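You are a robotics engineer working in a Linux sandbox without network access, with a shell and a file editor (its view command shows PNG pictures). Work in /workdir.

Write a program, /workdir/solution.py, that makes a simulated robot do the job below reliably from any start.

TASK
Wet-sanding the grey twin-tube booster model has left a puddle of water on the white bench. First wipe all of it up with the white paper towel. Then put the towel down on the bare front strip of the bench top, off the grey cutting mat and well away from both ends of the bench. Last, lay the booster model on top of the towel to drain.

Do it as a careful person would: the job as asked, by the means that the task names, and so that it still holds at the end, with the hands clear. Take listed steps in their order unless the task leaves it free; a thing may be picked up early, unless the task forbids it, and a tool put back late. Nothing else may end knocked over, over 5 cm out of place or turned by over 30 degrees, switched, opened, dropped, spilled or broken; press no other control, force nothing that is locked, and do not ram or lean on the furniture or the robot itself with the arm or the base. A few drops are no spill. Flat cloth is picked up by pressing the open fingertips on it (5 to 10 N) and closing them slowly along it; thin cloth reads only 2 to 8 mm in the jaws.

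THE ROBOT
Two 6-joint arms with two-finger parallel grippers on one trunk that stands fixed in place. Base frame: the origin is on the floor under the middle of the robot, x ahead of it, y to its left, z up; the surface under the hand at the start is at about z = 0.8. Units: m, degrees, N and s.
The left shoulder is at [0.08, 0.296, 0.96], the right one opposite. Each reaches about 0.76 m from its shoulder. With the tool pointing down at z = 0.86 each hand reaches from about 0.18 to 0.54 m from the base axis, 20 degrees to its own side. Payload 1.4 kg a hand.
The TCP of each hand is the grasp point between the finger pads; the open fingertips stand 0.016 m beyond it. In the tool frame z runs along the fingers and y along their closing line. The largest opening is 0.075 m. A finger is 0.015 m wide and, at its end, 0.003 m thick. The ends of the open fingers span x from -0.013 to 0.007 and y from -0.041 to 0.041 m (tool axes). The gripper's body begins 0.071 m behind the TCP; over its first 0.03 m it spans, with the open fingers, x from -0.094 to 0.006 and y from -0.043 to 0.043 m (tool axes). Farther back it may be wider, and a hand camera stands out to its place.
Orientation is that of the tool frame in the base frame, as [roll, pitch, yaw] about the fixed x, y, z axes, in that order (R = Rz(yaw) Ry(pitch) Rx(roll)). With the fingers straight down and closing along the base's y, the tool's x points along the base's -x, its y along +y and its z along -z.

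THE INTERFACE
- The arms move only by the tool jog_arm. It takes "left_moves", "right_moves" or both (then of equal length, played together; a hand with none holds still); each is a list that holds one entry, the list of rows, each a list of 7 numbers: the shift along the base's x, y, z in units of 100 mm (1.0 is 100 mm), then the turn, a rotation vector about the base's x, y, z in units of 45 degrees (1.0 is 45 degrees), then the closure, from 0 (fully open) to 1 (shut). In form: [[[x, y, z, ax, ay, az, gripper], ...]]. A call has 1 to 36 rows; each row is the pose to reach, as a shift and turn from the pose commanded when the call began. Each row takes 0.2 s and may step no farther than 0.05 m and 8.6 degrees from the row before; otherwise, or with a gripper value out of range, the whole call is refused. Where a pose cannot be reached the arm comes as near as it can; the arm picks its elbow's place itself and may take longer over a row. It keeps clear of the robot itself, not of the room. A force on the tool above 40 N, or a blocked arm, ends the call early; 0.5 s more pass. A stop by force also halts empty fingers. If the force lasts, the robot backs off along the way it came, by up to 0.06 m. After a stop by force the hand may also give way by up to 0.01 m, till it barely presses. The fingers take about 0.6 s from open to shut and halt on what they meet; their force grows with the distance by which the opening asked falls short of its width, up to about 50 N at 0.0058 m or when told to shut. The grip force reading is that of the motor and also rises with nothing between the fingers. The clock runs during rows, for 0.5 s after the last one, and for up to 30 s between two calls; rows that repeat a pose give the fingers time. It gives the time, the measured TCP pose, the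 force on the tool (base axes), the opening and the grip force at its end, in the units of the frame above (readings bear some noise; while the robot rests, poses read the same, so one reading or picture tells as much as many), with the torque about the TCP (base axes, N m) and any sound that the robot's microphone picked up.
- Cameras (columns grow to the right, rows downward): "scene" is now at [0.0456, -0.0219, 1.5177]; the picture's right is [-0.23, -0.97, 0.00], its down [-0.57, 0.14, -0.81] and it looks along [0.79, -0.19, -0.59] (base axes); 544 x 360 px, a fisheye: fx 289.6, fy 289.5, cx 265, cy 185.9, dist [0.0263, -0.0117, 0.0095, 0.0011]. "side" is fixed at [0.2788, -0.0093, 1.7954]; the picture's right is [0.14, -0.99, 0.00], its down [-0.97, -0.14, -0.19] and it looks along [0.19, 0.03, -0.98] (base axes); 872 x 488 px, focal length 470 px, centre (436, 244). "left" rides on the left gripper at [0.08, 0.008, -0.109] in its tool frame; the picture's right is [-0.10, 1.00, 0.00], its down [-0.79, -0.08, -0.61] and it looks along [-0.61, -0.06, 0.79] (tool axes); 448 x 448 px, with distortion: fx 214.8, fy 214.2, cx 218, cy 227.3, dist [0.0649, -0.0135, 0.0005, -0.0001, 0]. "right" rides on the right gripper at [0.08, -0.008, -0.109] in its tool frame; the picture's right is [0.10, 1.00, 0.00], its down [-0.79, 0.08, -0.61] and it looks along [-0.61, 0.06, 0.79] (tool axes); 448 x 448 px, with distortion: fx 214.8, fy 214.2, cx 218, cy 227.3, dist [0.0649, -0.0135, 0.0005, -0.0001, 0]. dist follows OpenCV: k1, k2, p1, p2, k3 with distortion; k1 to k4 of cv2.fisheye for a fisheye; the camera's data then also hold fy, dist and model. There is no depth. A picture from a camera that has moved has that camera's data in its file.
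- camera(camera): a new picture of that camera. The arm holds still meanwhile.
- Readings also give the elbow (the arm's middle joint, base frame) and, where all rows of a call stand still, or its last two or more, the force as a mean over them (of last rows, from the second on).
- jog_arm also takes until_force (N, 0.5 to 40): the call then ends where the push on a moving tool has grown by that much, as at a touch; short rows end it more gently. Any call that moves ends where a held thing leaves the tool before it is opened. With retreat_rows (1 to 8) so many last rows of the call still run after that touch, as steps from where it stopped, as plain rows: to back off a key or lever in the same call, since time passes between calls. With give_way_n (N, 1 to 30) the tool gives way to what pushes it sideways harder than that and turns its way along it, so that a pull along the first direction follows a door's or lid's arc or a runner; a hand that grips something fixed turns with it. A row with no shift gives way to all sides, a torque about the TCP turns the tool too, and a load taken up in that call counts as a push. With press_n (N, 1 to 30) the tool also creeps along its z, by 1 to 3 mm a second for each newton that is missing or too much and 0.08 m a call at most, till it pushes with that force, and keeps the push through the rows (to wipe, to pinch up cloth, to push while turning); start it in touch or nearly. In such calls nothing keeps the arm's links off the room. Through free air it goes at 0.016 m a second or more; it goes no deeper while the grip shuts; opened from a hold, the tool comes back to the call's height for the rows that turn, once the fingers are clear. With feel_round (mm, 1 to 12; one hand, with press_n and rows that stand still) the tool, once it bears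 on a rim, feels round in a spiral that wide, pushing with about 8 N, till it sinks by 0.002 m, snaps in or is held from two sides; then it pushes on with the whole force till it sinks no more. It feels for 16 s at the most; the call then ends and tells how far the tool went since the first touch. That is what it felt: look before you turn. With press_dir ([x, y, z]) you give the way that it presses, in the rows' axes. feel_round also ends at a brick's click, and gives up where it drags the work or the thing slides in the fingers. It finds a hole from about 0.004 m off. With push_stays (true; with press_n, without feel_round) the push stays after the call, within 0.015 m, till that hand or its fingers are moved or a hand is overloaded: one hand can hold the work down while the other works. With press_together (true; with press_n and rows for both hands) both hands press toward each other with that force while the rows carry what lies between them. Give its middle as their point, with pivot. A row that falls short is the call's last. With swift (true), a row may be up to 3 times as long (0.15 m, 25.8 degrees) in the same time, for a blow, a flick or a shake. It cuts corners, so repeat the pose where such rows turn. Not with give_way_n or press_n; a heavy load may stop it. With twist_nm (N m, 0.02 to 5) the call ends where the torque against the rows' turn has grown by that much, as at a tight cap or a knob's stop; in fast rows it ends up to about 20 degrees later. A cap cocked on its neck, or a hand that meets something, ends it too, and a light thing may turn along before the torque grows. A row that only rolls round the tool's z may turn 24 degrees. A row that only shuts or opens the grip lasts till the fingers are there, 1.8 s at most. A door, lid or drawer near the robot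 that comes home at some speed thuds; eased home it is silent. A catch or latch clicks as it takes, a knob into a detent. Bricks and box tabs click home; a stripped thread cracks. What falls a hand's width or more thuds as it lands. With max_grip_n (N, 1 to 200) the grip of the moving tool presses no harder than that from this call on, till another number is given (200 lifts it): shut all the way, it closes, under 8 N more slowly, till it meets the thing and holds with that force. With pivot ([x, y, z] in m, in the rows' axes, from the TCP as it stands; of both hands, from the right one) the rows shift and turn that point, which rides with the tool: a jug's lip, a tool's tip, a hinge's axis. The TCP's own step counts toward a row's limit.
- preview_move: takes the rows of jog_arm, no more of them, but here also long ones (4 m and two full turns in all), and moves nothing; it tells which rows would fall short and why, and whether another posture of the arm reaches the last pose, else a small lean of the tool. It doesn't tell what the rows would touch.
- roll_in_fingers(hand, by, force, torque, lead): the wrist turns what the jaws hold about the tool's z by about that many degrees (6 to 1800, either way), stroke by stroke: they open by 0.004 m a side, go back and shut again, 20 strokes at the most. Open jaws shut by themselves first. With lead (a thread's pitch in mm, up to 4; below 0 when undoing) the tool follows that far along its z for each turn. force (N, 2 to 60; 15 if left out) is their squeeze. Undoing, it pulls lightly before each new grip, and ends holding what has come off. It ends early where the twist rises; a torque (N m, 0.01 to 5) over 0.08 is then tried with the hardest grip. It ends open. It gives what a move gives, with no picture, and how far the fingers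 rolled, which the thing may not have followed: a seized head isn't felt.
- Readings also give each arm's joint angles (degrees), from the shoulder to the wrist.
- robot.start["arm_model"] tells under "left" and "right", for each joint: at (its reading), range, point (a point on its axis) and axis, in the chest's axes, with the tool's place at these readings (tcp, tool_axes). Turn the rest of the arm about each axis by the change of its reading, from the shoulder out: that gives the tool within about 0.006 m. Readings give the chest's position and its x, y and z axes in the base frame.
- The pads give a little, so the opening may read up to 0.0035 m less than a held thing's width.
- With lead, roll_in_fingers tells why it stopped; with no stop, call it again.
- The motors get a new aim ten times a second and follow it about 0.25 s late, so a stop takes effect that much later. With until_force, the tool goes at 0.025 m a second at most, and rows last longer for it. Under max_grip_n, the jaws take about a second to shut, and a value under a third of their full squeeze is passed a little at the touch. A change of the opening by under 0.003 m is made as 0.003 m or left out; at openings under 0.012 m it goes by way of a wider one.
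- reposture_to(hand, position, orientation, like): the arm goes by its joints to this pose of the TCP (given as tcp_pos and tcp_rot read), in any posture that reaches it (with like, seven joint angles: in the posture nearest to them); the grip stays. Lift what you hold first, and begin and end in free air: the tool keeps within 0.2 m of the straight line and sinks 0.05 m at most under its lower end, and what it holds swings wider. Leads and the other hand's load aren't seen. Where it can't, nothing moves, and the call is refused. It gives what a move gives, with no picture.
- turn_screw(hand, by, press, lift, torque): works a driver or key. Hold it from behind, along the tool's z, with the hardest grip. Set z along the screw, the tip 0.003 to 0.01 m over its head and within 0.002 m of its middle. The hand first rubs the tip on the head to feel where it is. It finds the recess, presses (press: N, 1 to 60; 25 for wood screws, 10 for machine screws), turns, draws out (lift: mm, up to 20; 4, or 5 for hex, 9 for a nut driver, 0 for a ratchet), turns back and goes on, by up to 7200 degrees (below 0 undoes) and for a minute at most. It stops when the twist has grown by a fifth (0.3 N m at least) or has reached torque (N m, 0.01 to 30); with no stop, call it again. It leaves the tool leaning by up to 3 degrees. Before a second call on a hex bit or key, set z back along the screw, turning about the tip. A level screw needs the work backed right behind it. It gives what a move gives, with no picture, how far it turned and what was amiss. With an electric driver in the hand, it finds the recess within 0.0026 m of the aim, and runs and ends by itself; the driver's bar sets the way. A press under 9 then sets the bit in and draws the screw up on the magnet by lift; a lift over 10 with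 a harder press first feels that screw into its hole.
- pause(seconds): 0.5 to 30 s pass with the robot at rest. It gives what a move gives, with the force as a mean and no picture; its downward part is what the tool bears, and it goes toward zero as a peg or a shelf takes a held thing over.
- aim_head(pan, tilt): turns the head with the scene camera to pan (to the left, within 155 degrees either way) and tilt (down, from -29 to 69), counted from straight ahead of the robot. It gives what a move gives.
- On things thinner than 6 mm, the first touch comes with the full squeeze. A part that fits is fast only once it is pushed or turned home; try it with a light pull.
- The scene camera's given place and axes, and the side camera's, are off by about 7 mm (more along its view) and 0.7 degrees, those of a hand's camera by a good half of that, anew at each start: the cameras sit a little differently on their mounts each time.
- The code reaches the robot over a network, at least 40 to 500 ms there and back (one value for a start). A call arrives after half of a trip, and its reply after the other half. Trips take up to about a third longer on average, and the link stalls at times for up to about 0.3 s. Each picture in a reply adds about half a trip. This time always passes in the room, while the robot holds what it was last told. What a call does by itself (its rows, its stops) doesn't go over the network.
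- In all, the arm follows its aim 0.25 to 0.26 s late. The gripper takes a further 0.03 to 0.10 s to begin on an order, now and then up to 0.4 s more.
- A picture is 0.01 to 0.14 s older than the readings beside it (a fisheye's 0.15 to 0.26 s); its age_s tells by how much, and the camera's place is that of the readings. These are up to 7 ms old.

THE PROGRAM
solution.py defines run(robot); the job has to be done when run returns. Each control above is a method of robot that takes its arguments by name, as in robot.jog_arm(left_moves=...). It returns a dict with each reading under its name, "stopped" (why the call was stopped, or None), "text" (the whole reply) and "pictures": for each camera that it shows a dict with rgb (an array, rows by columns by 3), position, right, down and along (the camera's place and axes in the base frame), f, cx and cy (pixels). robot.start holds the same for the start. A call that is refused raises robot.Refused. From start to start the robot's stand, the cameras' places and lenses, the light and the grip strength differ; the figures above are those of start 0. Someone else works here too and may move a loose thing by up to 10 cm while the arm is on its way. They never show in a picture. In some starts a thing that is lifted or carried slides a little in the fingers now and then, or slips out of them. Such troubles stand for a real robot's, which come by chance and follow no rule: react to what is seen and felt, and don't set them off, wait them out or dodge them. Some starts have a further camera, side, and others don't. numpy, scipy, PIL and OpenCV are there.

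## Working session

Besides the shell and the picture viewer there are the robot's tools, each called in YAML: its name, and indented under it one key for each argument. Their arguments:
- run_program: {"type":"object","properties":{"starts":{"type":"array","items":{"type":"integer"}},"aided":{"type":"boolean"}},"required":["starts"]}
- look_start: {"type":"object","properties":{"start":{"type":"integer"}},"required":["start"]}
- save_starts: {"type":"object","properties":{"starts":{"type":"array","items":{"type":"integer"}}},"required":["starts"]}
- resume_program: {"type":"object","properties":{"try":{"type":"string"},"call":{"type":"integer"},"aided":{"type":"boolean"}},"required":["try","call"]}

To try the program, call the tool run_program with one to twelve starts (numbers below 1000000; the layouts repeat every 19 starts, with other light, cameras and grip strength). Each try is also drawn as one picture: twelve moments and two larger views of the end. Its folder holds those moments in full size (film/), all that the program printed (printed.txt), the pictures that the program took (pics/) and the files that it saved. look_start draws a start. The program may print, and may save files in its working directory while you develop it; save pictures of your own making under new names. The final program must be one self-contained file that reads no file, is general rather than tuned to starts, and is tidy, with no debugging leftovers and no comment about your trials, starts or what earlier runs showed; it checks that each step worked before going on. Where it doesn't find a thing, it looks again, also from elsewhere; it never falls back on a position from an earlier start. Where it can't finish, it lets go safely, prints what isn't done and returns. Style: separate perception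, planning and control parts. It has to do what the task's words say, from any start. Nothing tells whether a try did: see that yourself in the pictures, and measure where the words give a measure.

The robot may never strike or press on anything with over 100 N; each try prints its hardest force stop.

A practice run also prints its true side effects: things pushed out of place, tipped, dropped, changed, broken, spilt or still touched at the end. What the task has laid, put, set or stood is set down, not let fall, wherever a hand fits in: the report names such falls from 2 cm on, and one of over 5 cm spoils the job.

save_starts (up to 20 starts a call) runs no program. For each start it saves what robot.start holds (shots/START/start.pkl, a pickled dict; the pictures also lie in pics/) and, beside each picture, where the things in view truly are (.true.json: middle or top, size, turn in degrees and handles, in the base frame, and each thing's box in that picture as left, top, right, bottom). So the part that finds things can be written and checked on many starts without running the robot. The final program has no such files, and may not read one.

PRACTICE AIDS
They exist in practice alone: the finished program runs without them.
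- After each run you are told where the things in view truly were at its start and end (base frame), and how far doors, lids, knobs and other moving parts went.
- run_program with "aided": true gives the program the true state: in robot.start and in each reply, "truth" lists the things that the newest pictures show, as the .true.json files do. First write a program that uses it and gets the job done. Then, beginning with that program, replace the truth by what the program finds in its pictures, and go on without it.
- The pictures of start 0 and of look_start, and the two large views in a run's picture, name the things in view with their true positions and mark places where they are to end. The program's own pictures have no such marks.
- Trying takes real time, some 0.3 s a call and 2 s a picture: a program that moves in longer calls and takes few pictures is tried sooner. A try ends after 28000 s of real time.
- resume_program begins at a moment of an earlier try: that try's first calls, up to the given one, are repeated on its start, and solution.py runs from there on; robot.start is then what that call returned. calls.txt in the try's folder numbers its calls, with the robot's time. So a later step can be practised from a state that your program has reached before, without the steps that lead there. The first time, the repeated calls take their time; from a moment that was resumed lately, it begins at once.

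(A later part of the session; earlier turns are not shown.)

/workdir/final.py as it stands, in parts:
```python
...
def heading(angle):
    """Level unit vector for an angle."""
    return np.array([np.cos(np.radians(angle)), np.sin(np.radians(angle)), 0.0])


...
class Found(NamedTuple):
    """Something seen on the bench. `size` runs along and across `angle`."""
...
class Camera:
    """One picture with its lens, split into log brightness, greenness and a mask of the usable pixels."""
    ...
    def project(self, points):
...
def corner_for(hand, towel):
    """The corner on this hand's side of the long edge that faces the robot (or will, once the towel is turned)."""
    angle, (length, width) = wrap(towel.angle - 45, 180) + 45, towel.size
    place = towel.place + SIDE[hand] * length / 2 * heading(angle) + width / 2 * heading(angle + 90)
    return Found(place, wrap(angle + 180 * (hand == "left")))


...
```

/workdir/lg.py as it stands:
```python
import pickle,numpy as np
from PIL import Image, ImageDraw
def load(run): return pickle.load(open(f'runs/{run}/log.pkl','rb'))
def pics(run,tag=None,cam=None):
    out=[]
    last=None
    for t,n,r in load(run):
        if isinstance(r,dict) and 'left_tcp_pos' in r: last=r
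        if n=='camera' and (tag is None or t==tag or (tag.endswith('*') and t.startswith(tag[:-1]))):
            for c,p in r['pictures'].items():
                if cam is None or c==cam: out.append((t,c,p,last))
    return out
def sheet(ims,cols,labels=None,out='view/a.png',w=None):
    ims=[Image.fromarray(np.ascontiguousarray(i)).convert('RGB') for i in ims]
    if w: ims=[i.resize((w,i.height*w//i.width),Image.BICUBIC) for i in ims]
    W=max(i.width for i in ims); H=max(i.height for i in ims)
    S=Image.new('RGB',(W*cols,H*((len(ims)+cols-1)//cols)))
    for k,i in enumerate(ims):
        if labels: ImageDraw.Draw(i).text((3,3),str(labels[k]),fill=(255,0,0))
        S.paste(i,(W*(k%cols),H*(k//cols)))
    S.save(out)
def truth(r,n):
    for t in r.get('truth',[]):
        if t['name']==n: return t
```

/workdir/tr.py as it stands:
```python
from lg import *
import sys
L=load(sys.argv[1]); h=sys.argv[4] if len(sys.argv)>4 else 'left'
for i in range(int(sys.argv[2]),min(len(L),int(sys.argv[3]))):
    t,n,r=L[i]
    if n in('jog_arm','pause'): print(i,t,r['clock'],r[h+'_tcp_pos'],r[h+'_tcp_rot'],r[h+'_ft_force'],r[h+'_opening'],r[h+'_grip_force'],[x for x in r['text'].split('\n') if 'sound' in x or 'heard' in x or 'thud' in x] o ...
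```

View /workdir/view/a.png

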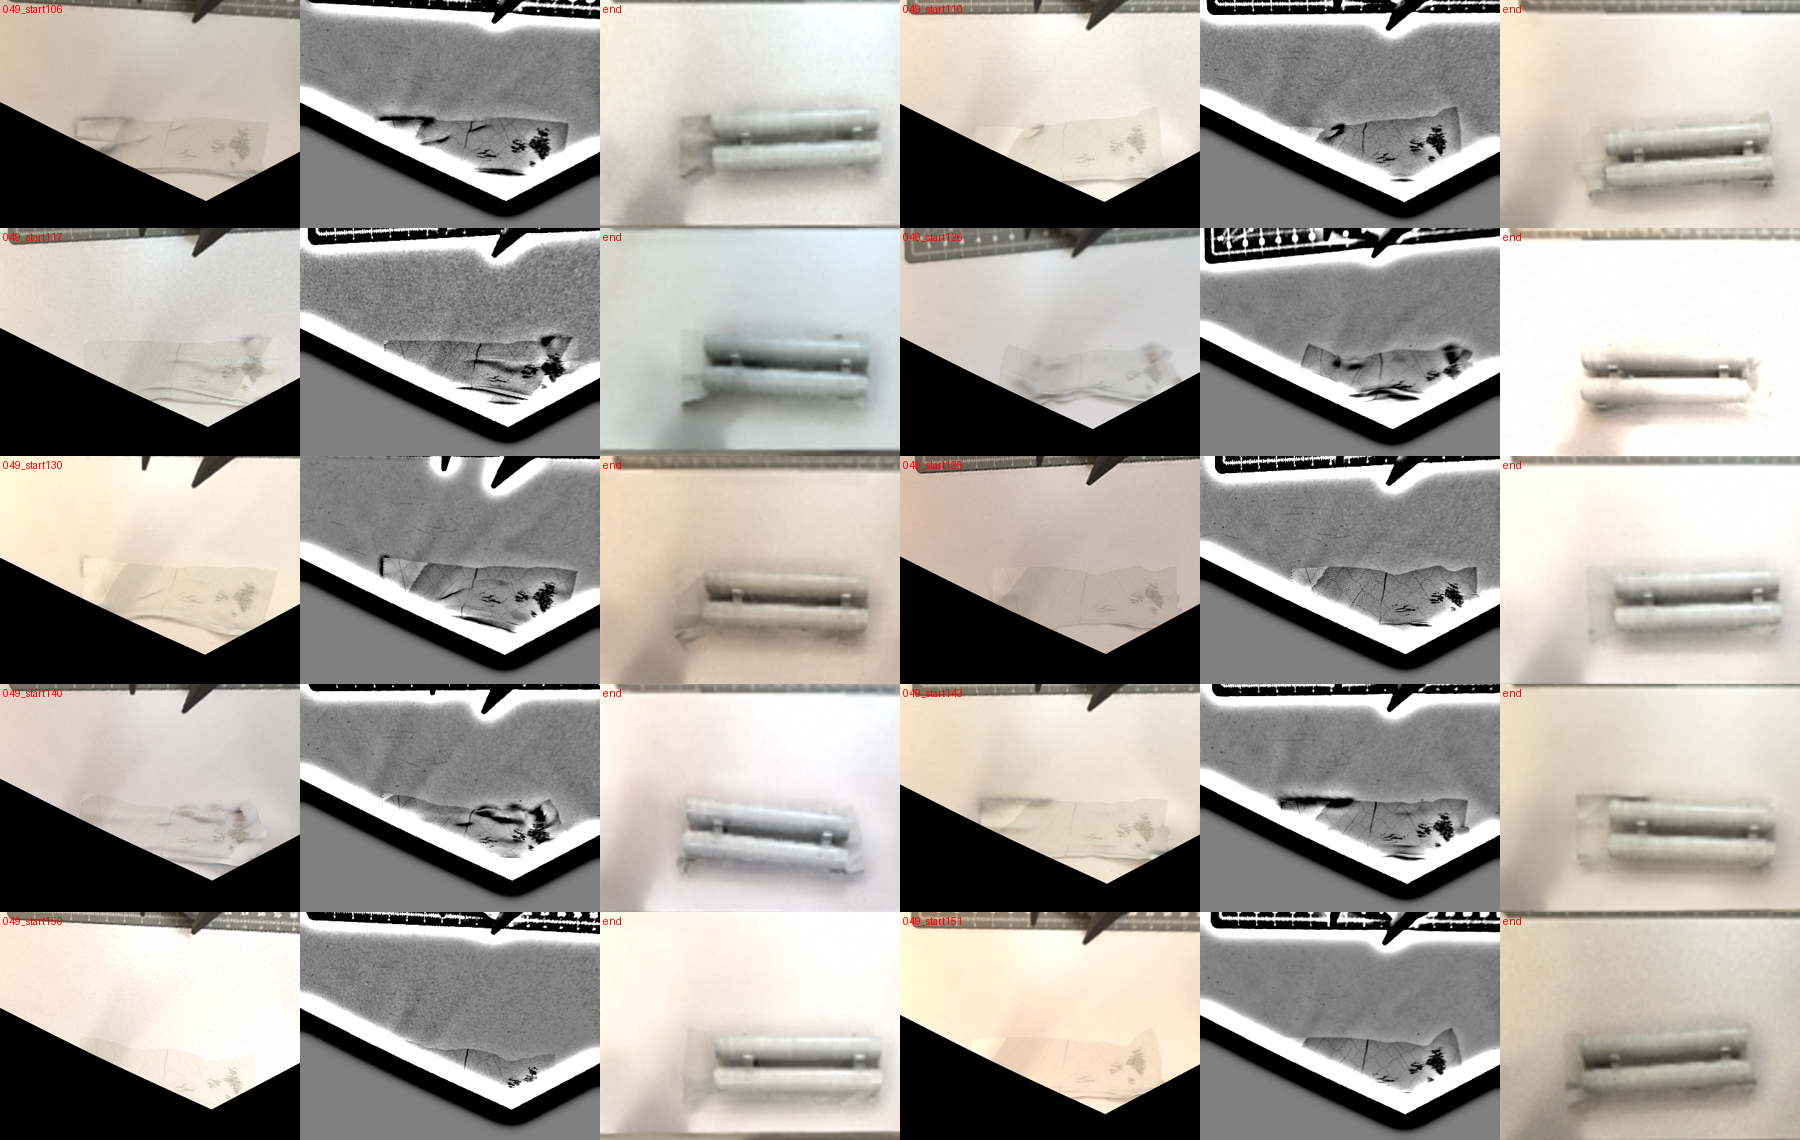

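```bash
cd /workdir && python - <<'E'
from lg import *
import final as F, cv2
L=load('049_start150')
ims=[]
def mark(i,c,pt,ang,side=-1):
    p=L[i][2]['pictures'][c]; cam=F.Camera(p); im=np.ascontiguousarray(p['rgb']).copy()
    o=np.array([*pt,0.8]); pts=np.array([o+0.08*F.heading(ang),o,o+side*0.07*F.heading(ang+90)])
    cv2.polylines(im,[cam.project(pts).astype(np.int32)],False,(255,0,0),1); return im
t=F.Found(np.array([0.643,-0.102,0.8]),-1,size=(0.28,0.155)); c=F.corner_for('right',t); print(c)
im=mark(7,'scene',c.place[:2],-1); im=cv2.resize(im[90:290,180:400],None,fx=2.2,fy=2.2,interpolation=cv2.INTER_CUBIC)
ims=[im,mark(10,'right',(0.544,0.021),16),mark(12,'right',(0.553,0.028),15),mark(21,'right',(0.515,-0.05),0),mark(26,'right',(0.561,-0.006),-24),mark(37,'right',(0.466,-0.045),5),mark(39,'right',(0.466,-0.044),8),mark(50,'right',(0.458,-0.028),5)]
sheet(ims,4)
E
python tr.py 049_start150 36 62 right | cut -c1-120
```

```text
Found(place=array([ 0.50437388, -0.02206847,  0.8       ]), angle=-1.0, score=0.0, size=())
36 pinch 60.6 [0.4915, -0.0551, 0.9079] [180.0, 19.7, -177.9] [-9.9, -6.5, -2.0] 0.0 41.5 
38 pinch 62.6 [0.4845, -0.0733, 0.8503] [-179.2, 18.6, -173.3] [5.7, 4.1, 1.5] 0.0 41.9 
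40 pinch_up 64.5 [0.4917, -0.07, 0.8455] [-179.9, 20.2, -170.4] [-4.1, -0.7, 1.0] 0.0499 0.0 
41 pinch_up 67.8 [0.4895, -0.0698, 0.8186] [179.8, 21.5, -170.4] [3.3, 2.7, 8.1] 0.0499 0.0 
42 level_fingers 69.0 [0.4897, -0.0693, 0.8183] [-179.5, 21.8, -170.2] [0.9, 0.9, 7.6] 0.0496 0.0 
43 pinch_up 71.7 [0.4958, -0.0683, 0.8169] [-179.0, 23.8, -170.1] [-0.7, -0.6, 9.6] 0.0 43.8 
44 pinch_up 73.4 [0.4771, -0.0765, 0.8352] [-178.5, 18.3, -169.6] [3.6, 1.5, -2.5] 0.0 43.0 
45  74.8 [0.4767, -0.075, 0.8862] [-178.8, 18.3, -169.6] [3.9, 2.7, -1.3] 0.0 43.0 
46  77.9 [0.2475, -0.4442, 1.0066] [179.8, -0.1, -178.2] [-4.7, 3.8, -3.4] 0.0 42.9 
49 pinch 82.6 [0.4805, -0.0506, 0.9228] [-179.8, 19.5, -178.7] [-9.6, -8.1, -2.5] 0.0 43.2 
51 pinch 84.7 [0.4827, -0.0515, 0.8758] [-179.8, 20.2, -173.3] [3.9, 2.4, 2.4] 0.0 43.3 
53 pinch_up 86.8 [0.4799, -0.0541, 0.8337] [-179.9, 20.0, -173.7] [-3.6, -1.1, 1.7] 0.0496 0.1 
54 pinch_up 90.2 [0.4807, -0.0531, 0.8187] [179.7, 21.7, -174.0] [2.7, 2.3, 9.3] 0.0496 0.1 
55 level_fingers 91.4 [0.4807, -0.0524, 0.8185] [-179.8, 22.2, -174.0] [1.1, 0.5, 8.7] 0.0496 0.1 
56 level_fingers 92.7 [0.4805, -0.0521, 0.8181] [-178.8, 22.6, -173.5] [-3.1, -2.4, 8.5] 0.0496 0.1 
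57 level_fingers 94.0 [0.481, -0.0519, 0.8178] [-177.9, 22.9, -173.5] [-3.7, -2.0, 8.9] 0.0496 0.0 
58 level_fingers 95.3 [0.4815, -0.0515, 0.8175] [-176.7, 23.0, -173.0] [-4.7, -1.8, 9.3] 0.0496 0.0 
59 pinch_up 100.0 [0.491, -0.0463, 0.8169] [-177.6, 25.6, -173.6] [-0.2, -0.9, 11.9] 0.0019 49.7 
60 pinch_up 101.7 [0.4641, -0.0599, 0.8273] [-178.4, 18.4, -173.5] [1.8, 1.0, -2.6] 0.0019 49.6 
61 take_first_corner 108.6 [0.3733, -0.3047, 0.8312] [-179.9, 7.0, -90.3] [-1.1, 1.2, 0.4] 0.0019 49.6 
```

View /workdir/view/a.png

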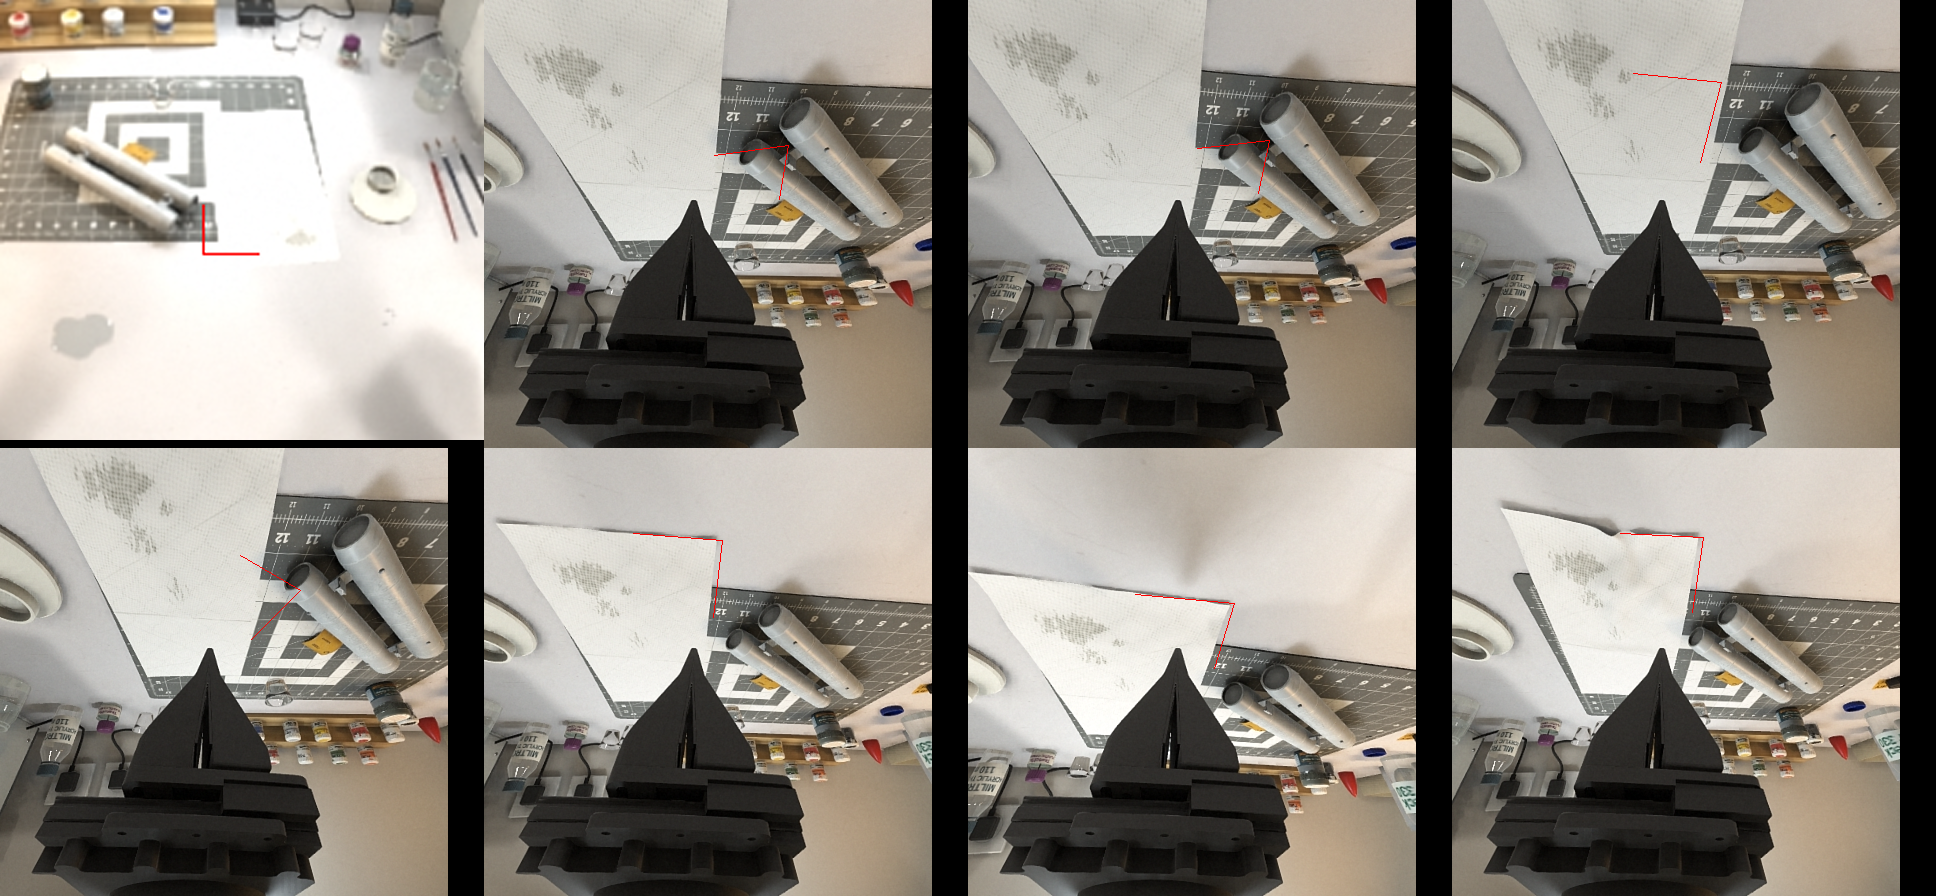

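```bash
cd /workdir && ls && wc -l src/*.py && cat mk2.sh && cat src/a_head.py
```

```text
bst.py
camlib.py
crops.py
ctl0.py
dump.py
ed.py
ev.py
ev10.py
ev11.py
ev2.py
ev3.py
ev4.py
ev5.py
ev6.py
ev7.py
ev8.py
ev9.py
expo.py
final.py
insp.py
kin.py
lg.py
mid.py
mk.sh
mk2.sh
mkf.py
mont.py
ov.py
pics
plate.py
probe_lib.py
runs
shots
solution.py
src
src_v1
st.py
start0
t.py
t_run.py
tilt.py
tops.py
tr.py
view
vp.py
vw.py
xv.py
   55 src/a_head.py
  341 src/b_see.py
  192 src/c_plan.py
  453 src/d_do.py
  129 src/t_aided.py
   55 src/t_base.py
   35 src/t_exp.py
   34 src/t_exp2.py
   41 src/t_head.py
   82 src/t_job.py
   33 src/t_pinch.py
   31 src/t_pinch2.py
   30 src/t_pinch_full.py
   40 src/t_tilt.py
   15 src/x_boo.py
   34 src/x_fault.py
   24 src/x_wipe.py
   53 src/z_dev.py
 1677 total
cat src/a_head.py src/b_see.py src/c_plan.py src/d_do.py > final.py
if [ "$1" = final ]; then cp final.py solution.py; else (cat final.py src/z_dev.py; [ -n "$2" ] && cat src/$2.py; echo "DEV=dict($1)") > solution.py; fi
python -m pyflakes final.py 2>/dev/null; python -c "import ast;ast.parse(open('solution.py').read())"
"""Wipe up the puddle with the paper towel, put the towel down on the front strip and lay the booster on it.

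The right hand pinches one corner of the towel and tows it off the mat, the left hand pinches the next corner.
Stretched between them, the towel is drawn over the puddle and back, and stays where the last stroke ends.
One hand then carries the booster over by one of its tubes. Lengths are in metres, angles in degrees.
"""
from typing import NamedTuple

import cv2
import numpy as np
from scipy import ndimage
from scipy.spatial.transform import Rotation

HANDS = ("left", "right")
SIDE = {"left": 1, "right": -1}
BENCH_Z = 0.8
TOWEL_LENGTH, TOWEL_WIDTH = 0.28, 0.155
TUBE_LENGTH, TUBE_RADIUS, TUBE_SPACING = 0.222, 0.015, 0.044
TUBE_Z = BENCH_Z + TUBE_RADIUS + 0.002
MAX_OPENING = 0.075
FINGERTIP = np.array([0.007, 0.0, 0.016])       # the edge of the fingertips that a leaning hand rests on
UP = np.array([0.0, 0.0, 1.0])


def heading(angle):
    """Level unit vector for an angle."""
    return np.array([np.cos(np.radians(angle)), np.sin(np.radians(angle)), 0.0])


def bearing(vector):
    return np.degrees(np.arctan2(vector[1], vector[0]))


def wrap(angle, period=360):
    return (angle + period / 2) % period - period / 2


def at_height(point, z):
    return np.array([point[0], point[1], z])


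def level(vector):
    return at_height(vector, 0.0)


def turn(axis, angle):
    return Rotation.from_rotvec(np.radians(angle) * axis).as_matrix()


def tool_axes(yaw, lean=0.0, towards=None):
    """Fingers down, closing across `yaw`, their tips swung by `lean` in the direction `towards`."""
    hinge = heading((yaw if towards is None else towards) - 90)
    return turn(hinge, lean) @ turn(UP, yaw) @ np.diag([-1.0, 1.0, -1.0])
```

```bash
cd /workdir && cat src/b_see.py
```

```text
# ---------------------------------------------------------------- perception

CLEAR_EDGE, CLEAR_CORNER, CLEAR_TOWEL, CLEAR_BOOSTER = 0.3, 0.6, 0.45, 0.75      # the least scores that count as seen


class Found(NamedTuple):
    """Something seen on the bench. `size` runs along and across `angle`."""
    place: np.ndarray
    angle: float
    score: float = 0.0
    size: tuple = ()

    def offset(self, points):
        """How far points lie along and across from here."""
        return (points - self.place) @ heading(self.angle), (points - self.place) @ heading(self.angle + 90)

    def covers(self, points, margin):
        along, across = self.offset(points)
        return (abs(along) < self.size[0] / 2 + margin) & (abs(across) < self.size[1] / 2 + margin)

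    def is_like(self, other, tolerance):
        return max(abs(np.r_[self.place - other.place, np.subtract(self.size, other.size)])) < tolerance


def strongest(findings, enough=0.0):
    """The finding with the highest score, if any reaches `enough`."""
    return max((found for found in findings if found and found.score >= enough),
               key=lambda found: found.score, default=None)


class Camera:
    """One picture with its lens, split into log brightness, greenness and a mask of the usable pixels."""

    def __init__(self, picture, shift=0.0):
        self.position = np.array(picture["position"]) + shift
        self.axes = Rotation.from_matrix([picture["right"], picture["down"], picture["along"]]).as_matrix()
        self.focal = np.array([picture["f"], picture.get("fy", picture["f"])])
        self.centre = np.array([picture["cx"], picture["cy"]])
        self.dist = np.array(picture.get("dist", np.zeros(5)))
        self.fisheye = picture.get("model") == "fisheye"
        rgb = np.asarray(picture["rgb"], np.float32)
        red, green, blue = cv2.split(np.log(cv2.GaussianBlur(rgb, (0, 0), 0.6) + 4))
        self.bright = (red + green + blue) / 3
        self.washed_out = (rgb.max(axis=2) > 250).astype(np.float32)
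        # Paper and water are a little greener than the bench, in sun and shade alike.
        self.green = green - (red + blue) / 2
        self.usable = np.ones_like(self.bright)

    def project(self, points):
        seen = (points - self.position) @ self.axes.T
        x, y = np.moveaxis(seen[..., :2] / np.maximum(seen[..., 2:], 1e-3), -1, 0)
        k, r2 = self.dist, x * x + y * y
        if self.fisheye:
            angle = np.arctan(np.sqrt(r2))
            scale = angle * np.polyval([*k[3::-1], 1], angle ** 2) / np.sqrt(r2 + 1e-12)
            bent = x * scale, y * scale
        else:
            scale = np.polyval([k[4], k[1], k[0], 1], np.minimum(r2, 3.5))
            bent = (x * scale + 2 * k[2] * x * y + k[3] * (r2 + 2 * x * x),
                    y * scale + 2 * k[3] * x * y + k[2] * (r2 + 2 * y * y))
        return np.stack(bent, axis=-1) * self.focal + self.centre

    def fingertip_error(self, place, axes):
        """How far (tool axes) this hand camera is off its given place, from where its shut fingers end."""
        tip = place + axes @ FINGERTIP
        expected = self.project(tip)
        left, top = np.round(expected).astype(int) - 30
        window = np.exp(self.bright[top:top + 61, left:left + 61])
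        patches, _ = ndimage.label(window < np.mean(np.percentile(window, [2, 70])))
        fingers = patches[-1, window[-1].argmin()]
        rows, columns = np.nonzero(patches == fingers)
        if not fingers or rows.min() < 5:
            return np.zeros(3)
        seen = np.array([left + columns[rows < rows.min() + 6].mean(), top + rows.min() - 0.5])
        error = axes.T @ self.axes[:2].T @ ((expected - seen) / self.focal * np.linalg.norm(tip - self.position))
        return error if np.linalg.norm(error) < 0.013 else np.zeros(3)

    def mask_gripper(self, place, axes, opening):
        """Take the fingers and the body of the hand that carries this camera out of the picture."""
        parts = [[(x, side * (opening / 2 + y), z) for front, thick, z in ((0.008, 0.007, 0.02), (0.014, 0.031, -0.055))
                  for x in (-0.016, front) for y in (-0.003, thick)] for side in (1, -1)]
        parts.append([(x, y, z) for x in (-0.1, 0.012) for y in (-0.056, 0.056) for z in (-0.066, -0.1)])
        for corners in parts:
            outline = self.project(place + np.array(corners) @ axes.T)
            cv2.fillConvexPoly(self.usable, cv2.convexHull(outline.astype(np.int32)), 0)


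class Plan:
    """A picture redrawn as seen from straight above. Axis 0 runs along `angle`, axis 1 to the left of it."""

    def __init__(self, camera, centre, reach, step, angle=0.0):
        self.centre, self.step, self.angle = centre, step, angle
        self.along, self.across = np.meshgrid(*[np.arange(-round(r / step), round(r / step) + 1) * step
                                                for r in np.broadcast_to(reach, 2)], indexing="ij")
        self.points = centre + self.along[..., None] * heading(angle) + self.across[..., None] * heading(angle + 90)
        pixels = camera.project(self.points).astype(np.float32)
        self.bright, self.green, self.washed_out, self.usable = (
            cv2.remap(layer, pixels, None, cv2.INTER_LINEAR)
            for layer in (camera.bright, camera.green, camera.washed_out, camera.usable))

    def box(self, layer, along, across):
        """For every point, the mean of a layer over a rectangle that is given relative to this point."""
        spans = np.sort([along, across]) / self.step
        rows, columns = 2 * np.round((spans[:, 1] - spans[:, 0] - 1) / 2).clip(0).astype(int) + 1
        shift = -np.round(spans.mean(axis=1)).astype(int)
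        return np.roll(cv2.blur(np.asarray(layer, np.float32), (columns, rows)), shift, (0, 1))

    def step_up(self, layer, axis, depth=0.009):
        """How clearly (-1 to 1) a layer steps up by 1 or more across every point, going along an axis."""
        def band(values, near, far):
            return self.box(values, *[(near, far), (-0.006, 0.006)][::1 - 2 * axis])
        rise = band(layer, 0.001, depth) - band(layer, -depth, -0.001)
        rise *= band(self.usable, -depth, depth) > 0.99
        return rise / ndimage.maximum_filter1d(abs(rise), 2 * round(depth / self.step) + 1, axis).clip(1)

    def paper_edges(self):
        """Where paper begins, going along axis 0 and going along axis 1."""
        paper = self.bright / 0.1 + self.green / 0.024
        return self.step_up(paper, 0), self.step_up(paper, 1)


def best_match(camera, rate, centre, radius, extent, step, angles):
    """The place within `radius` and the angle at which `rate` (a plan to a map of scores) is highest."""
    def best(centre, radius, step, angle):
        plan = Plan(camera, centre, radius + np.array(extent), step, angle)
        scores = np.where(np.hypot(plan.along, plan.across) <= radius, rate(plan), -np.inf)
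        index = np.unravel_index(scores.argmax(), scores.shape)
        return Found(plan.points[index], angle, float(scores[index]))
    rough = max((best(centre, radius, 2 * step, angle) for angle in angles), key=lambda found: found.score)
    return max((best(rough.place, 0.012, step, rough.angle + change) for change in range(-3, 4)),
               key=lambda found: found.score)


def find_flat_towel(camera, strip, centre, radius):
    """The towel as a rectangle of its full size. Against a washed-out bench, two edges that meet are all there is."""
    length, width = TOWEL_LENGTH / 2, TOWEL_WIDTH / 2

    def rate(plan):
        ends, sides = plan.paper_edges()
        on_bench, seen = plan.points[..., 0] > strip.front + 0.03, plan.usable > 0.99
        long = [sign * plan.box(sides * on_bench, (-length, length), (-sign * width,) * 2) for sign in (1, -1)]
        short = [sign * plan.box(ends * on_bench, (-sign * length,) * 2, (-width, width)) for sign in (1, -1)]
        outline = (length * sum(long) + width * sum(short)) / (2 * length + 2 * width)
        white = np.percentile(plan.bright[seen], 85) if seen.any() else 0
        dark = plan.box(seen & (plan.bright < white - 0.4), (0.01 - length, length - 0.01), (0.01 - width, width - 0.01))
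        return 0.6 * outline + 0.4 * np.minimum(np.maximum(*long), np.maximum(*short)) - 2 * dark
    found = best_match(camera, rate, at_height(centre, BENCH_Z), radius, (0.16, 0.1), 0.002, range(-90, 90, 3))
    return found._replace(size=(TOWEL_LENGTH, TOWEL_WIDTH))


def find_corner(camera, guess, side, radius):
    """A corner of the towel near a guess. Its long edge leaves along the angle, with the paper to `side` of it.

    An edge that lies in a washed-out part of the picture is taken from the guess, and the score is then 0."""
    def edges(plan):
        ends, sides = plan.paper_edges()
        long = plan.box(side * sides, (0.004, 0.08), (0, 0)) - 0.5 * plan.box(side * sides, (-0.03, -0.012), (0, 0))
        return long, plan.box(ends, (0, 0), (side * 0.004, side * 0.07))

    def rate(plan):
        long, short = edges(plan)
        return (long + short + np.minimum(long, short)) / 3
    found = best_match(camera, rate, guess.place, radius, (0.1, 0.09), 0.001, guess.angle + np.arange(-20, 21, 4))
    long, short = (float(edge[100, 100]) for edge in edges(Plan(camera, found.place, 0.1, 0.001, found.angle)))
    if min(long, short) > CLEAR_EDGE and found.score > CLEAR_CORNER:
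        return found
    if Plan(camera, guess.place, 0.04, 0.002).washed_out.mean() < 0.25:
        return None
    if long < CLEAR_EDGE or abs(wrap(found.angle - guess.angle)) > 12:
        return guess._replace(score=0.0)
    return Found(found.place + found.offset(guess.place)[0] * heading(found.angle), found.angle)


def tube_pattern(plan):
    """Where a dark gap runs along axis 0 between two light tubes which, unlike the mat with its grid, are smooth.

    Returns the scores, and where all of this width is in view."""
    def strip(layer, middle, width):
        return plan.box(layer, (-0.005, 0.005), (middle - width, middle + width))

    def tubes(layer):
        return [strip(layer, side * TUBE_SPACING / 2, 0.009) for side in (1, -1)]
    contrast = np.minimum(*tubes(plan.bright)) - strip(plan.bright, 0, 0.004)
    grain = np.maximum(*tubes(abs(plan.bright - plan.box(plan.bright, (-0.005, 0.005), (0, 0)))))
    seen = strip(plan.usable, 0, TUBE_SPACING / 2 + 0.009) > 0.99
    return (np.tanh(contrast / 0.4) + 0.05 * contrast - np.clip(grain / 0.03 - 1, 0, 0.5)) * seen, seen


def find_booster(camera, centre, radius):
    """The pattern of the two tubes over their whole length and no farther."""
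    half = TUBE_LENGTH / 2

    def rate(plan):
        pattern, _ = tube_pattern(plan)
        beyond = sum(plan.box(pattern.clip(0), (sign * (half + 0.006), sign * (half + 0.026)), (0, 0)) for sign in (1, -1))
        return plan.box(pattern, (-half, half), (0, 0)) - 0.15 * beyond
    found = best_match(camera, rate, at_height(centre, TUBE_Z), radius, (0.15, 0.04), 0.0015, range(-90, 90, 4))
    return found._replace(size=(TUBE_LENGTH, TUBE_SPACING + 2 * TUBE_RADIUS))


def find_tubes(camera, booster, radius):
    """A close view of a part of the booster tells its direction and sideways place, but not its lengthwise one."""
    def rate(plan):
        pattern, seen = (plan.box(layer, (-0.08, 0.08), (0, 0)) for layer in tube_pattern(plan))
        return pattern / seen.clip(0.3) - (abs(booster.offset(plan.points)[0]) > 0.002)
    return best_match(camera, rate, booster.place, radius, (0.09, 0.04), 0.001, booster.angle + np.arange(-12, 13, 3))


class Strip(NamedTuple):
    """The bare part of the bench: x of its front edge and of the mat, y as far as the front edge was seen."""
    front: float
    back: float
    right: float
    left: float


def find_strip(camera):
    """Going away from the robot, the picture turns white at the front edge and dark again at the mat."""
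    plan = Plan(camera, np.array([0.4, 0.0, BENCH_Z]), (0.33, 1.0), 0.003)
    steps = plan.step_up(plan.bright / 0.12, 0, depth=0.012)[9:-9]
    x, y = plan.points[9:-9, 0, 0], plan.points[0, :, 1]
    profile = steps[:, abs(y) < 0.35].mean(axis=1)
    rises = np.flatnonzero((profile == ndimage.maximum_filter1d(profile, 7)) & (profile > 0.5))
    falls = np.flatnonzero((profile == ndimage.minimum_filter1d(profile, 7)) & (profile < -0.2))
    if not len(rises) or not any(x[falls] > x[rises[0]] + 0.15):
        return None
    back = falls[x[falls] > x[rises[0]] + 0.15][0]
    front = rises[x[rises] < x[back] - 0.15][-1]
    edge = y[ndimage.uniform_filter1d(steps[max(front - 10, 0):front + 5].max(axis=0), 17) > 0.5]
    return Strip(x[front], x[back], edge.min(initial=0), edge.max(initial=0))


def first_strip(cameras):
    """The head's camera comes first: it looks at the bench's dark front face."""
    return next(filter(None, map(find_strip, cameras)), None)


def bench_contrast(camera, strip, middle, blur):
    """A plan of the strip, and how much darker and how much greener than the bench around it each point is."""
    centre = np.array([(strip.front + strip.back) / 2, middle, BENCH_Z])
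    plan = Plan(camera, centre, ((strip.back - strip.front) / 2 - 0.015, 0.38), 0.002)
    seen = plan.usable > 0.99
    if seen.mean() < 0.2:
        return plan, 0 * plan.bright, 0 * plan.green
    white = np.median(plan.bright[seen])
    seen &= ndimage.minimum_filter(plan.bright, 5) > white - 0.8
    bright = np.where(seen, plan.bright - white, 0)
    around = cv2.medianBlur((bright * 200 + 160).clip(0, 255).astype(np.uint8), 71) / 200 - 0.8
    terms = np.stack([plan.along ** i * plan.across ** j for i in range(2) for j in range(4 - 2 * i)], axis=-1)
    green, bare = cv2.GaussianBlur(np.where(seen, plan.green, np.median(plan.green[seen])), (0, 0), blur / 0.002), seen
    for _ in range(4):
        greener = green - terms @ np.linalg.lstsq(terms[bare], green[bare], rcond=None)[0]
        bare = seen & (abs(greener) <= np.percentile(abs(greener[seen]), 70))
    return plan, cv2.GaussianBlur(around - bright, (0, 0), 1.5) * seen, greener * seen * (plan.washed_out < 0.5)


def find_water(camera, strip, middle, hidden=None):
    """The largest patch within the strip that is both darker and greener than the bench. Its score is its area."""
    plan, darker, greener = bench_contrast(camera, strip, middle, 0.004)
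    wet = np.minimum(darker / 0.15, greener / 0.01)
    patches, count = ndimage.label((wet > 0.4) & (True if hidden is None else ~hidden(plan.points)))
    inner = np.setdiff1d(np.arange(1, count + 1), patches[[0, -1]])
    if not len(inner):
        return None
    patch = patches == inner[np.argmax(ndimage.sum(wet.clip(0, 1), patches, inner))]
    points = plan.points[patch]
    low, high = points.min(axis=0), points.max(axis=0)
    return Found((low + high) / 2, 0.0, float(wet[patch].clip(0, 1).sum() * plan.step ** 2), tuple(high - low)[:2])


def find_drops(camera, centre):
    """Small dark spots in a close view of the place that is being wiped. Returns their area."""
    plan = Plan(camera, centre, (0.08, 0.1), 0.001)
    bright = cv2.GaussianBlur(plan.bright, (0, 0), 1.2)
    darker = ndimage.grey_closing(bright, 21) - bright
    spots = (darker > 0.07) & (ndimage.minimum_filter(plan.usable, 9) > 0.99)
    return float(ndimage.binary_opening(spots, np.ones((3, 3)))[10:-10, 10:-10].sum() * plan.step ** 2)


def find_laid_towel(camera, strip, middle):
    """The towel on the strip in whatever shape: middle, direction, length and width. Its score is its area."""
    plan, _, greener = bench_contrast(camera, strip, middle, 0.006)
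    patches, count = ndimage.label(ndimage.binary_opening(greener > 0.006, np.ones((9, 9))))
    if not count:
        return None
    patch = patches == 1 + np.argmax(np.bincount(patches.ravel())[1:])
    points = plan.points[ndimage.binary_fill_holes(patch)]
    spread, directions = np.linalg.eigh(np.cov(points[:, :2].T))
    return Found(points.mean(axis=0), wrap(bearing(directions[:, 1]) - 90, 180) + 90,
                 len(points) * plan.step ** 2, tuple(np.sqrt(12 * spread[::-1])))


def find_moved_towel(camera, strip, towel, booster):
    """Where the laid towel fits clearly better than where it was, judged by all that the booster doesn't hide."""
    plan, _, greener = bench_contrast(camera, strip, towel.place[1], 0.006)
    paper = np.clip(greener / 0.006 - 1, -1, 1) * ~booster.covers(plan.points, 0.006)
    nearby, fits = np.hypot(*towel.offset(plan.points)) < 0.12, []
    for angle in towel.angle + np.arange(-30, 31, 6):
        outline = Found(plan.centre, angle, size=towel.size).covers(plan.points, 0)
        fit = (cv2.filter2D(paper + 1, -1, outline / outline.sum(), borderType=cv2.BORDER_CONSTANT) - 1) * nearby
        fits.append(Found(plan.points.reshape(-1, 3)[fit.argmax()], angle, float(fit.max()), towel.size))
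    return strongest(fits, max(paper[towel.covers(plan.points, 0)].mean() + 0.2, 0.1))


class Sight:
    """Takes the pictures, and keeps what has been learnt about how each camera is off its given place."""

    def __init__(self, robot, arms):
        self.robot, self.arms = robot, arms
        self.shifts = {name: np.zeros(3) for name in ("scene", "side") if name in robot.start["pictures"]}
        self.mounts = {hand: np.zeros(3) for hand in HANDS}
        self.pictures = {}

    def take(self, name):
        return self.robot.camera(camera=name)["pictures"][name]

    def overhead(self):
        self.pictures = {name: self.take(name) for name in self.shifts}
        return self.cameras(self.pictures)

    def cameras(self, pictures):
        return [Camera(picture, self.shifts[name]) for name, picture in pictures.items()]

    def from_hand(self, hand):
        place, axes = self.arms.pose(hand)
        camera = Camera(self.take(hand), axes @ self.mounts[hand])
        camera.mask_gripper(place, axes, self.arms.opening(hand))
        return camera

    def align_hand(self, hand):
        """With the fingers shut above the white bench: make the camera see them where they are."""
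        self.mounts[hand] = Camera(self.take(hand)).fingertip_error(*self.arms.pose(hand))

    def align_overhead(self, corner, side):
        """Make the overhead cameras see a corner of the towel where a hand has seen it from close by."""
        for name, picture in self.pictures.items():
            seen = find_corner(Camera(picture), corner, side, 0.035)
            if seen and seen.score:
                self.shifts[name] = corner.place - seen.place
```

```bash
cd /workdir && cat src/c_plan.py
```

```text
# ---------------------------------------------------------------- planning

SHOULDER = {hand: np.array([0.06, 0.3 * SIDE[hand], 0.96]) for hand in HANDS}
PARK = {hand: (np.array([0.25, 0.45 * SIDE[hand], 1.0]), tool_axes(0)) for hand in HANDS}
PINCH_OPENING = 0.05
PINCH_DEPTH, PINCH_INSET = 0.018, 0.031         # of the fingertips' middle, from the short and the long edge
TOW_Z = BENCH_Z + 0.028
TRAIL, TRAIL_SKEW = 0.215, 21                   # a towed sheet turns about a point this far from its pinched corner
HANG = 0.11                                     # of the towel below the fingers
BAND_LENGTH, BAND_WIDTH = 0.24, 0.07            # of a towel that has hung from one hand
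TUBE_OPENING = 0.046
CARRY = 0.04 * UP
FAR_LOOK, NEAR_LOOK = 0.12, 0.05                # how far short of the booster the hand stops to look
STRETCH_AXES = {"left": tool_axes(-80, 12, -30), "right": tool_axes(80, 31, 52)}


def lookout_pose(hand, place):
    """A pose from which this hand's camera sees a place in front of its fingers."""
    away = level(place - SHOULDER[hand])
    angle, reach = bearing(away), np.clip(np.linalg.norm(away) - 0.1, 0.3, 0.5)
    return at_height(SHOULDER[hand] + reach * heading(angle), BENCH_Z + 0.2), tool_axes(angle, 25)


def farther(hand, place, axes):
    """The same pose a little farther from the shoulder, to see whether there is reach to spare."""
    return place + 0.012 * heading(bearing(place - SHOULDER[hand])), axes


def corner_for(hand, towel):
    """The corner on this hand's side of the long edge that faces the robot (or will, once the towel is turned)."""
    angle, (length, width) = wrap(towel.angle - 45, 180) + 45, towel.size
    place = towel.place + SIDE[hand] * length / 2 * heading(angle) + width / 2 * heading(angle + 90)
    return Found(place, wrap(angle + 180 * (hand == "left")))


def towel_from(hand, tip, angle):
    """Where a flat towel lies that this hand has pinched, if its long edge leaves the hand along `angle`."""
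    middle = (tip + (TOWEL_LENGTH / 2 - PINCH_DEPTH) * heading(angle)
              + SIDE[hand] * (TOWEL_WIDTH / 2 - PINCH_INSET) * heading(angle + 90))
    return Found(at_height(middle, BENCH_Z), angle, size=(TOWEL_LENGTH, TOWEL_WIDTH))


def pinch_pose(hand, corner, lean):
    """Both fingertips on the paper, closing across the long edge. A corner that was only guessed gets more room."""
    room = 0.0 if corner.score else 0.008
    tip = (corner.place + (PINCH_DEPTH + room) * heading(corner.angle)
           + SIDE[hand] * (PINCH_INSET + room / 2) * heading(corner.angle + 90))
    axes = tool_axes(corner.angle, lean)
    return tip - axes @ FINGERTIP, axes


def tow_path(start, angle, strip):
    """A way for the right hand that leaves the towel flat along the strip, its far end in reach of the left hand.

    The sheet follows like a trailer: it is drawn off the mat, swung round its axle, and backed up if need be.
    Returns the poses and the direction of the long edge at the end."""
    place, trail = at_height(start, TOW_Z), angle - TRAIL_SKEW
    axle, poses = place + TRAIL * heading(trail), []
    if angle < 60:
        near = max(strip.front + 0.02, 0.21)
        stops = [np.array([(start[0] + near) / 2, start[1] - 0.035, TOW_Z]), np.array([near, start[1] - 0.055, TOW_Z])]
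        poses += [(stops[0], tool_axes(angle + 15, 12)), (stops[1], tool_axes(angle + 35))]
        for point in np.concatenate([np.linspace(place, stops[0]), np.linspace(*stops)]):
            trail = bearing(axle - point)
            axle = point + TRAIL * heading(trail)
        poses += [(axle - TRAIL * heading(t), tool_axes(max(t + 20, angle + 35), 4)) for t in np.linspace(trail, 70, 6)[1:]]
        place, trail = poses[-1][0], 70
    free = corner_for("left", towel_from("right", place, trail + TRAIL_SKEW))
    back_up = np.clip(-0.045 - free.place[1], 0, 0.06)
    poses.append((place + back_up * heading(trail), tool_axes(min(trail + 18, 90), 8)))
    return poses, trail + TRAIL_SKEW


def band_path(hand, strip):
    """Up until the towel hangs free from this hand, then down and sideways, which lays it straight along the strip."""
    return [(np.array([strip.front + 0.13, y * SIDE[hand], z]), tool_axes(-85 * SIDE[hand], lean))
            for y, z, lean in ((0.0, BENCH_Z + 0.3, 30), (0.22, TOW_Z, 10), (0.29, TOW_Z, 10))]


def band_from(hand, tip, misses):
    """Where the band lies that this hand has laid out. Each miss of its far end suggests that it is shorter."""
    length = BAND_LENGTH - 0.025 * (misses % 3)
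    return Found(at_height(tip - [0, SIDE[hand] * length / 2, 0], BENCH_Z), 90.0, size=(length, BAND_WIDTH))


def towel_between(tips, flat):
    """Where the towel lies at the end of an inward stroke: it trails behind the fingertips."""
    width = 0.095 if flat else 0.055
    return Found(at_height(np.mean(tips, axis=0) + [width / 2 - 0.002, 0, 0], BENCH_Z), 90.0,
                 size=(np.linalg.norm(tips[0] - tips[1]) + 2 * PINCH_DEPTH, width))


class Wipe(NamedTuple):
    """One stroke of the stretched towel, from `start` to `end` in x.

    Its ways are lists of x, y and height of the point midway between the two hands' fingertips."""
    start: float
    end: float
    y: float

    @property
    def sense(self):
        return np.sign(self.end - self.start)

    def hang(self):
        return [(self.start, self.y, HANG + 0.04)]

    def lay(self):
        return [(self.start, self.y, HANG + 0.01), (self.start + 0.1 * self.sense, self.y, 0.003)]

    def draw(self):
        return [(self.end, self.y, 0.003)]

    def peel(self):
        """Back over the towel and up, so that it drags no water along."""
        return [(self.end - 0.07 * self.sense, self.y, 0.09), (self.end - 0.08 * self.sense, self.y, HANG + 0.04)]


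def wipe_outward(water, strip):
    """From before the water to just past it."""
    x, y, _ = water.place
    start = max(x - 0.12, strip.front + 0.05)
    return Wipe(start, max(x + water.size[0] / 2 + 0.01, start + 0.11), y + 0.035)


def wipe_inward(water, strip, lane, overrun):
    """From the mat's edge back over the same spot, with the part of the towel that `lane` picks."""
    x, y, _ = water.place
    return Wipe(strip.back - 0.032, np.clip(x - overrun, strip.front + 0.07, strip.back - 0.2), y + lane)


def stretch_poses(points, span):
    return {hand: [(np.array([x, y + SIDE[hand] * span / 2, BENCH_Z + height]) - axes @ FINGERTIP, axes)
                   for x, y, height in points] for hand, axes in STRETCH_AXES.items()}


class TubeGrip(NamedTuple):
    """The left hand round the middle of the nearer tube, leaning away from the shoulder, one way round or the other."""
    lean: float
    way_round: int

    def pose(self, booster, back=0.0, opening=TUBE_OPENING):
        """`back` short of the grip. While the fingers are open, the farther one is in line with the gap."""
        outward = bearing(booster.place - SHOULDER["left"])
        across = outward + wrap(booster.angle + 90 - outward, 180)
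        axes = tool_axes(across + 90 * self.way_round, self.lean, across)
        aside = max(opening / 2 + 0.0015 - TUBE_SPACING / 2 * np.cos(np.radians(self.lean)), 0)
        tube = booster.place - TUBE_SPACING / 2 * heading(across)
        return tube - (back + 0.003 + self.lean / 4000) * axes[:, 2] + self.way_round * aside * axes[:, 1], axes

    def carried(self, booster, target, by):
        """The pose that puts the booster on the target's middle, turned `by` so many degrees."""
        place, axes = self.pose(booster, opening=0)
        middle = at_height(target.place, TUBE_Z) - [0.005, 0, 0]    # the soft arm creeps outward as it touches down
        return middle + turn(UP, by) @ (place - booster.place), turn(UP, by) @ axes


def carries(booster, towel, strip):
    """Grips, targets and turns that bring the booster lengthwise onto the towel, the best first.

    The last ones only bring it to the bare strip, from where the wrist can take it the other way round."""
    halfway = Found(np.array([strip.back - 0.065, 0.25, BENCH_Z]), 90.0)
    for target in (towel, halfway):
        least = wrap(target.angle - booster.angle, 180)
        for lean in (20, 28, 36, 8):
            for way_round in (-1, 1):
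                for by in (least, wrap(least + 180)):
                    yield TubeGrip(lean, way_round), target, by


def at_arrival(far, near):
    """The wrist's sag shifts a thing in proportion to its distance, so two sightings tell where it will be met."""
    drift = far.offset(near.place)[1] * NEAR_LOOK / (FAR_LOOK - NEAR_LOOK)
    return far._replace(place=near.place + np.clip(drift, -0.004, 0.004) * heading(far.angle + 90))


def lies_on(booster, towel):
    """Both tubes rest on the towel over nearly their whole length, or squarely on one that is crumpled up small."""
    feet = [booster.place + along * heading(booster.angle) + across * heading(booster.angle + 90)
            for along in (-0.4 * TUBE_LENGTH, 0.4 * TUBE_LENGTH) for across in (-TUBE_SPACING / 2, TUBE_SPACING / 2)]
    return bool(towel._replace(size=np.maximum(towel.size, booster.size)).covers(np.array(feet), 0.002).all())


def well_placed(towel, strip):
    """On the bare strip, off the mat and far from where the bench's front edge ends."""
    along, across = (size / 2 * heading(towel.angle + by) for size, by in zip(towel.size, (0, 90)))
    reach_x, reach_y, _ = abs(along) + abs(across)
    x, y, _ = towel.place
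    return (strip.front < x - reach_x and x + reach_x < strip.back
            and strip.right + 0.2 < y - reach_y and y + reach_y < strip.left - 0.2)
```

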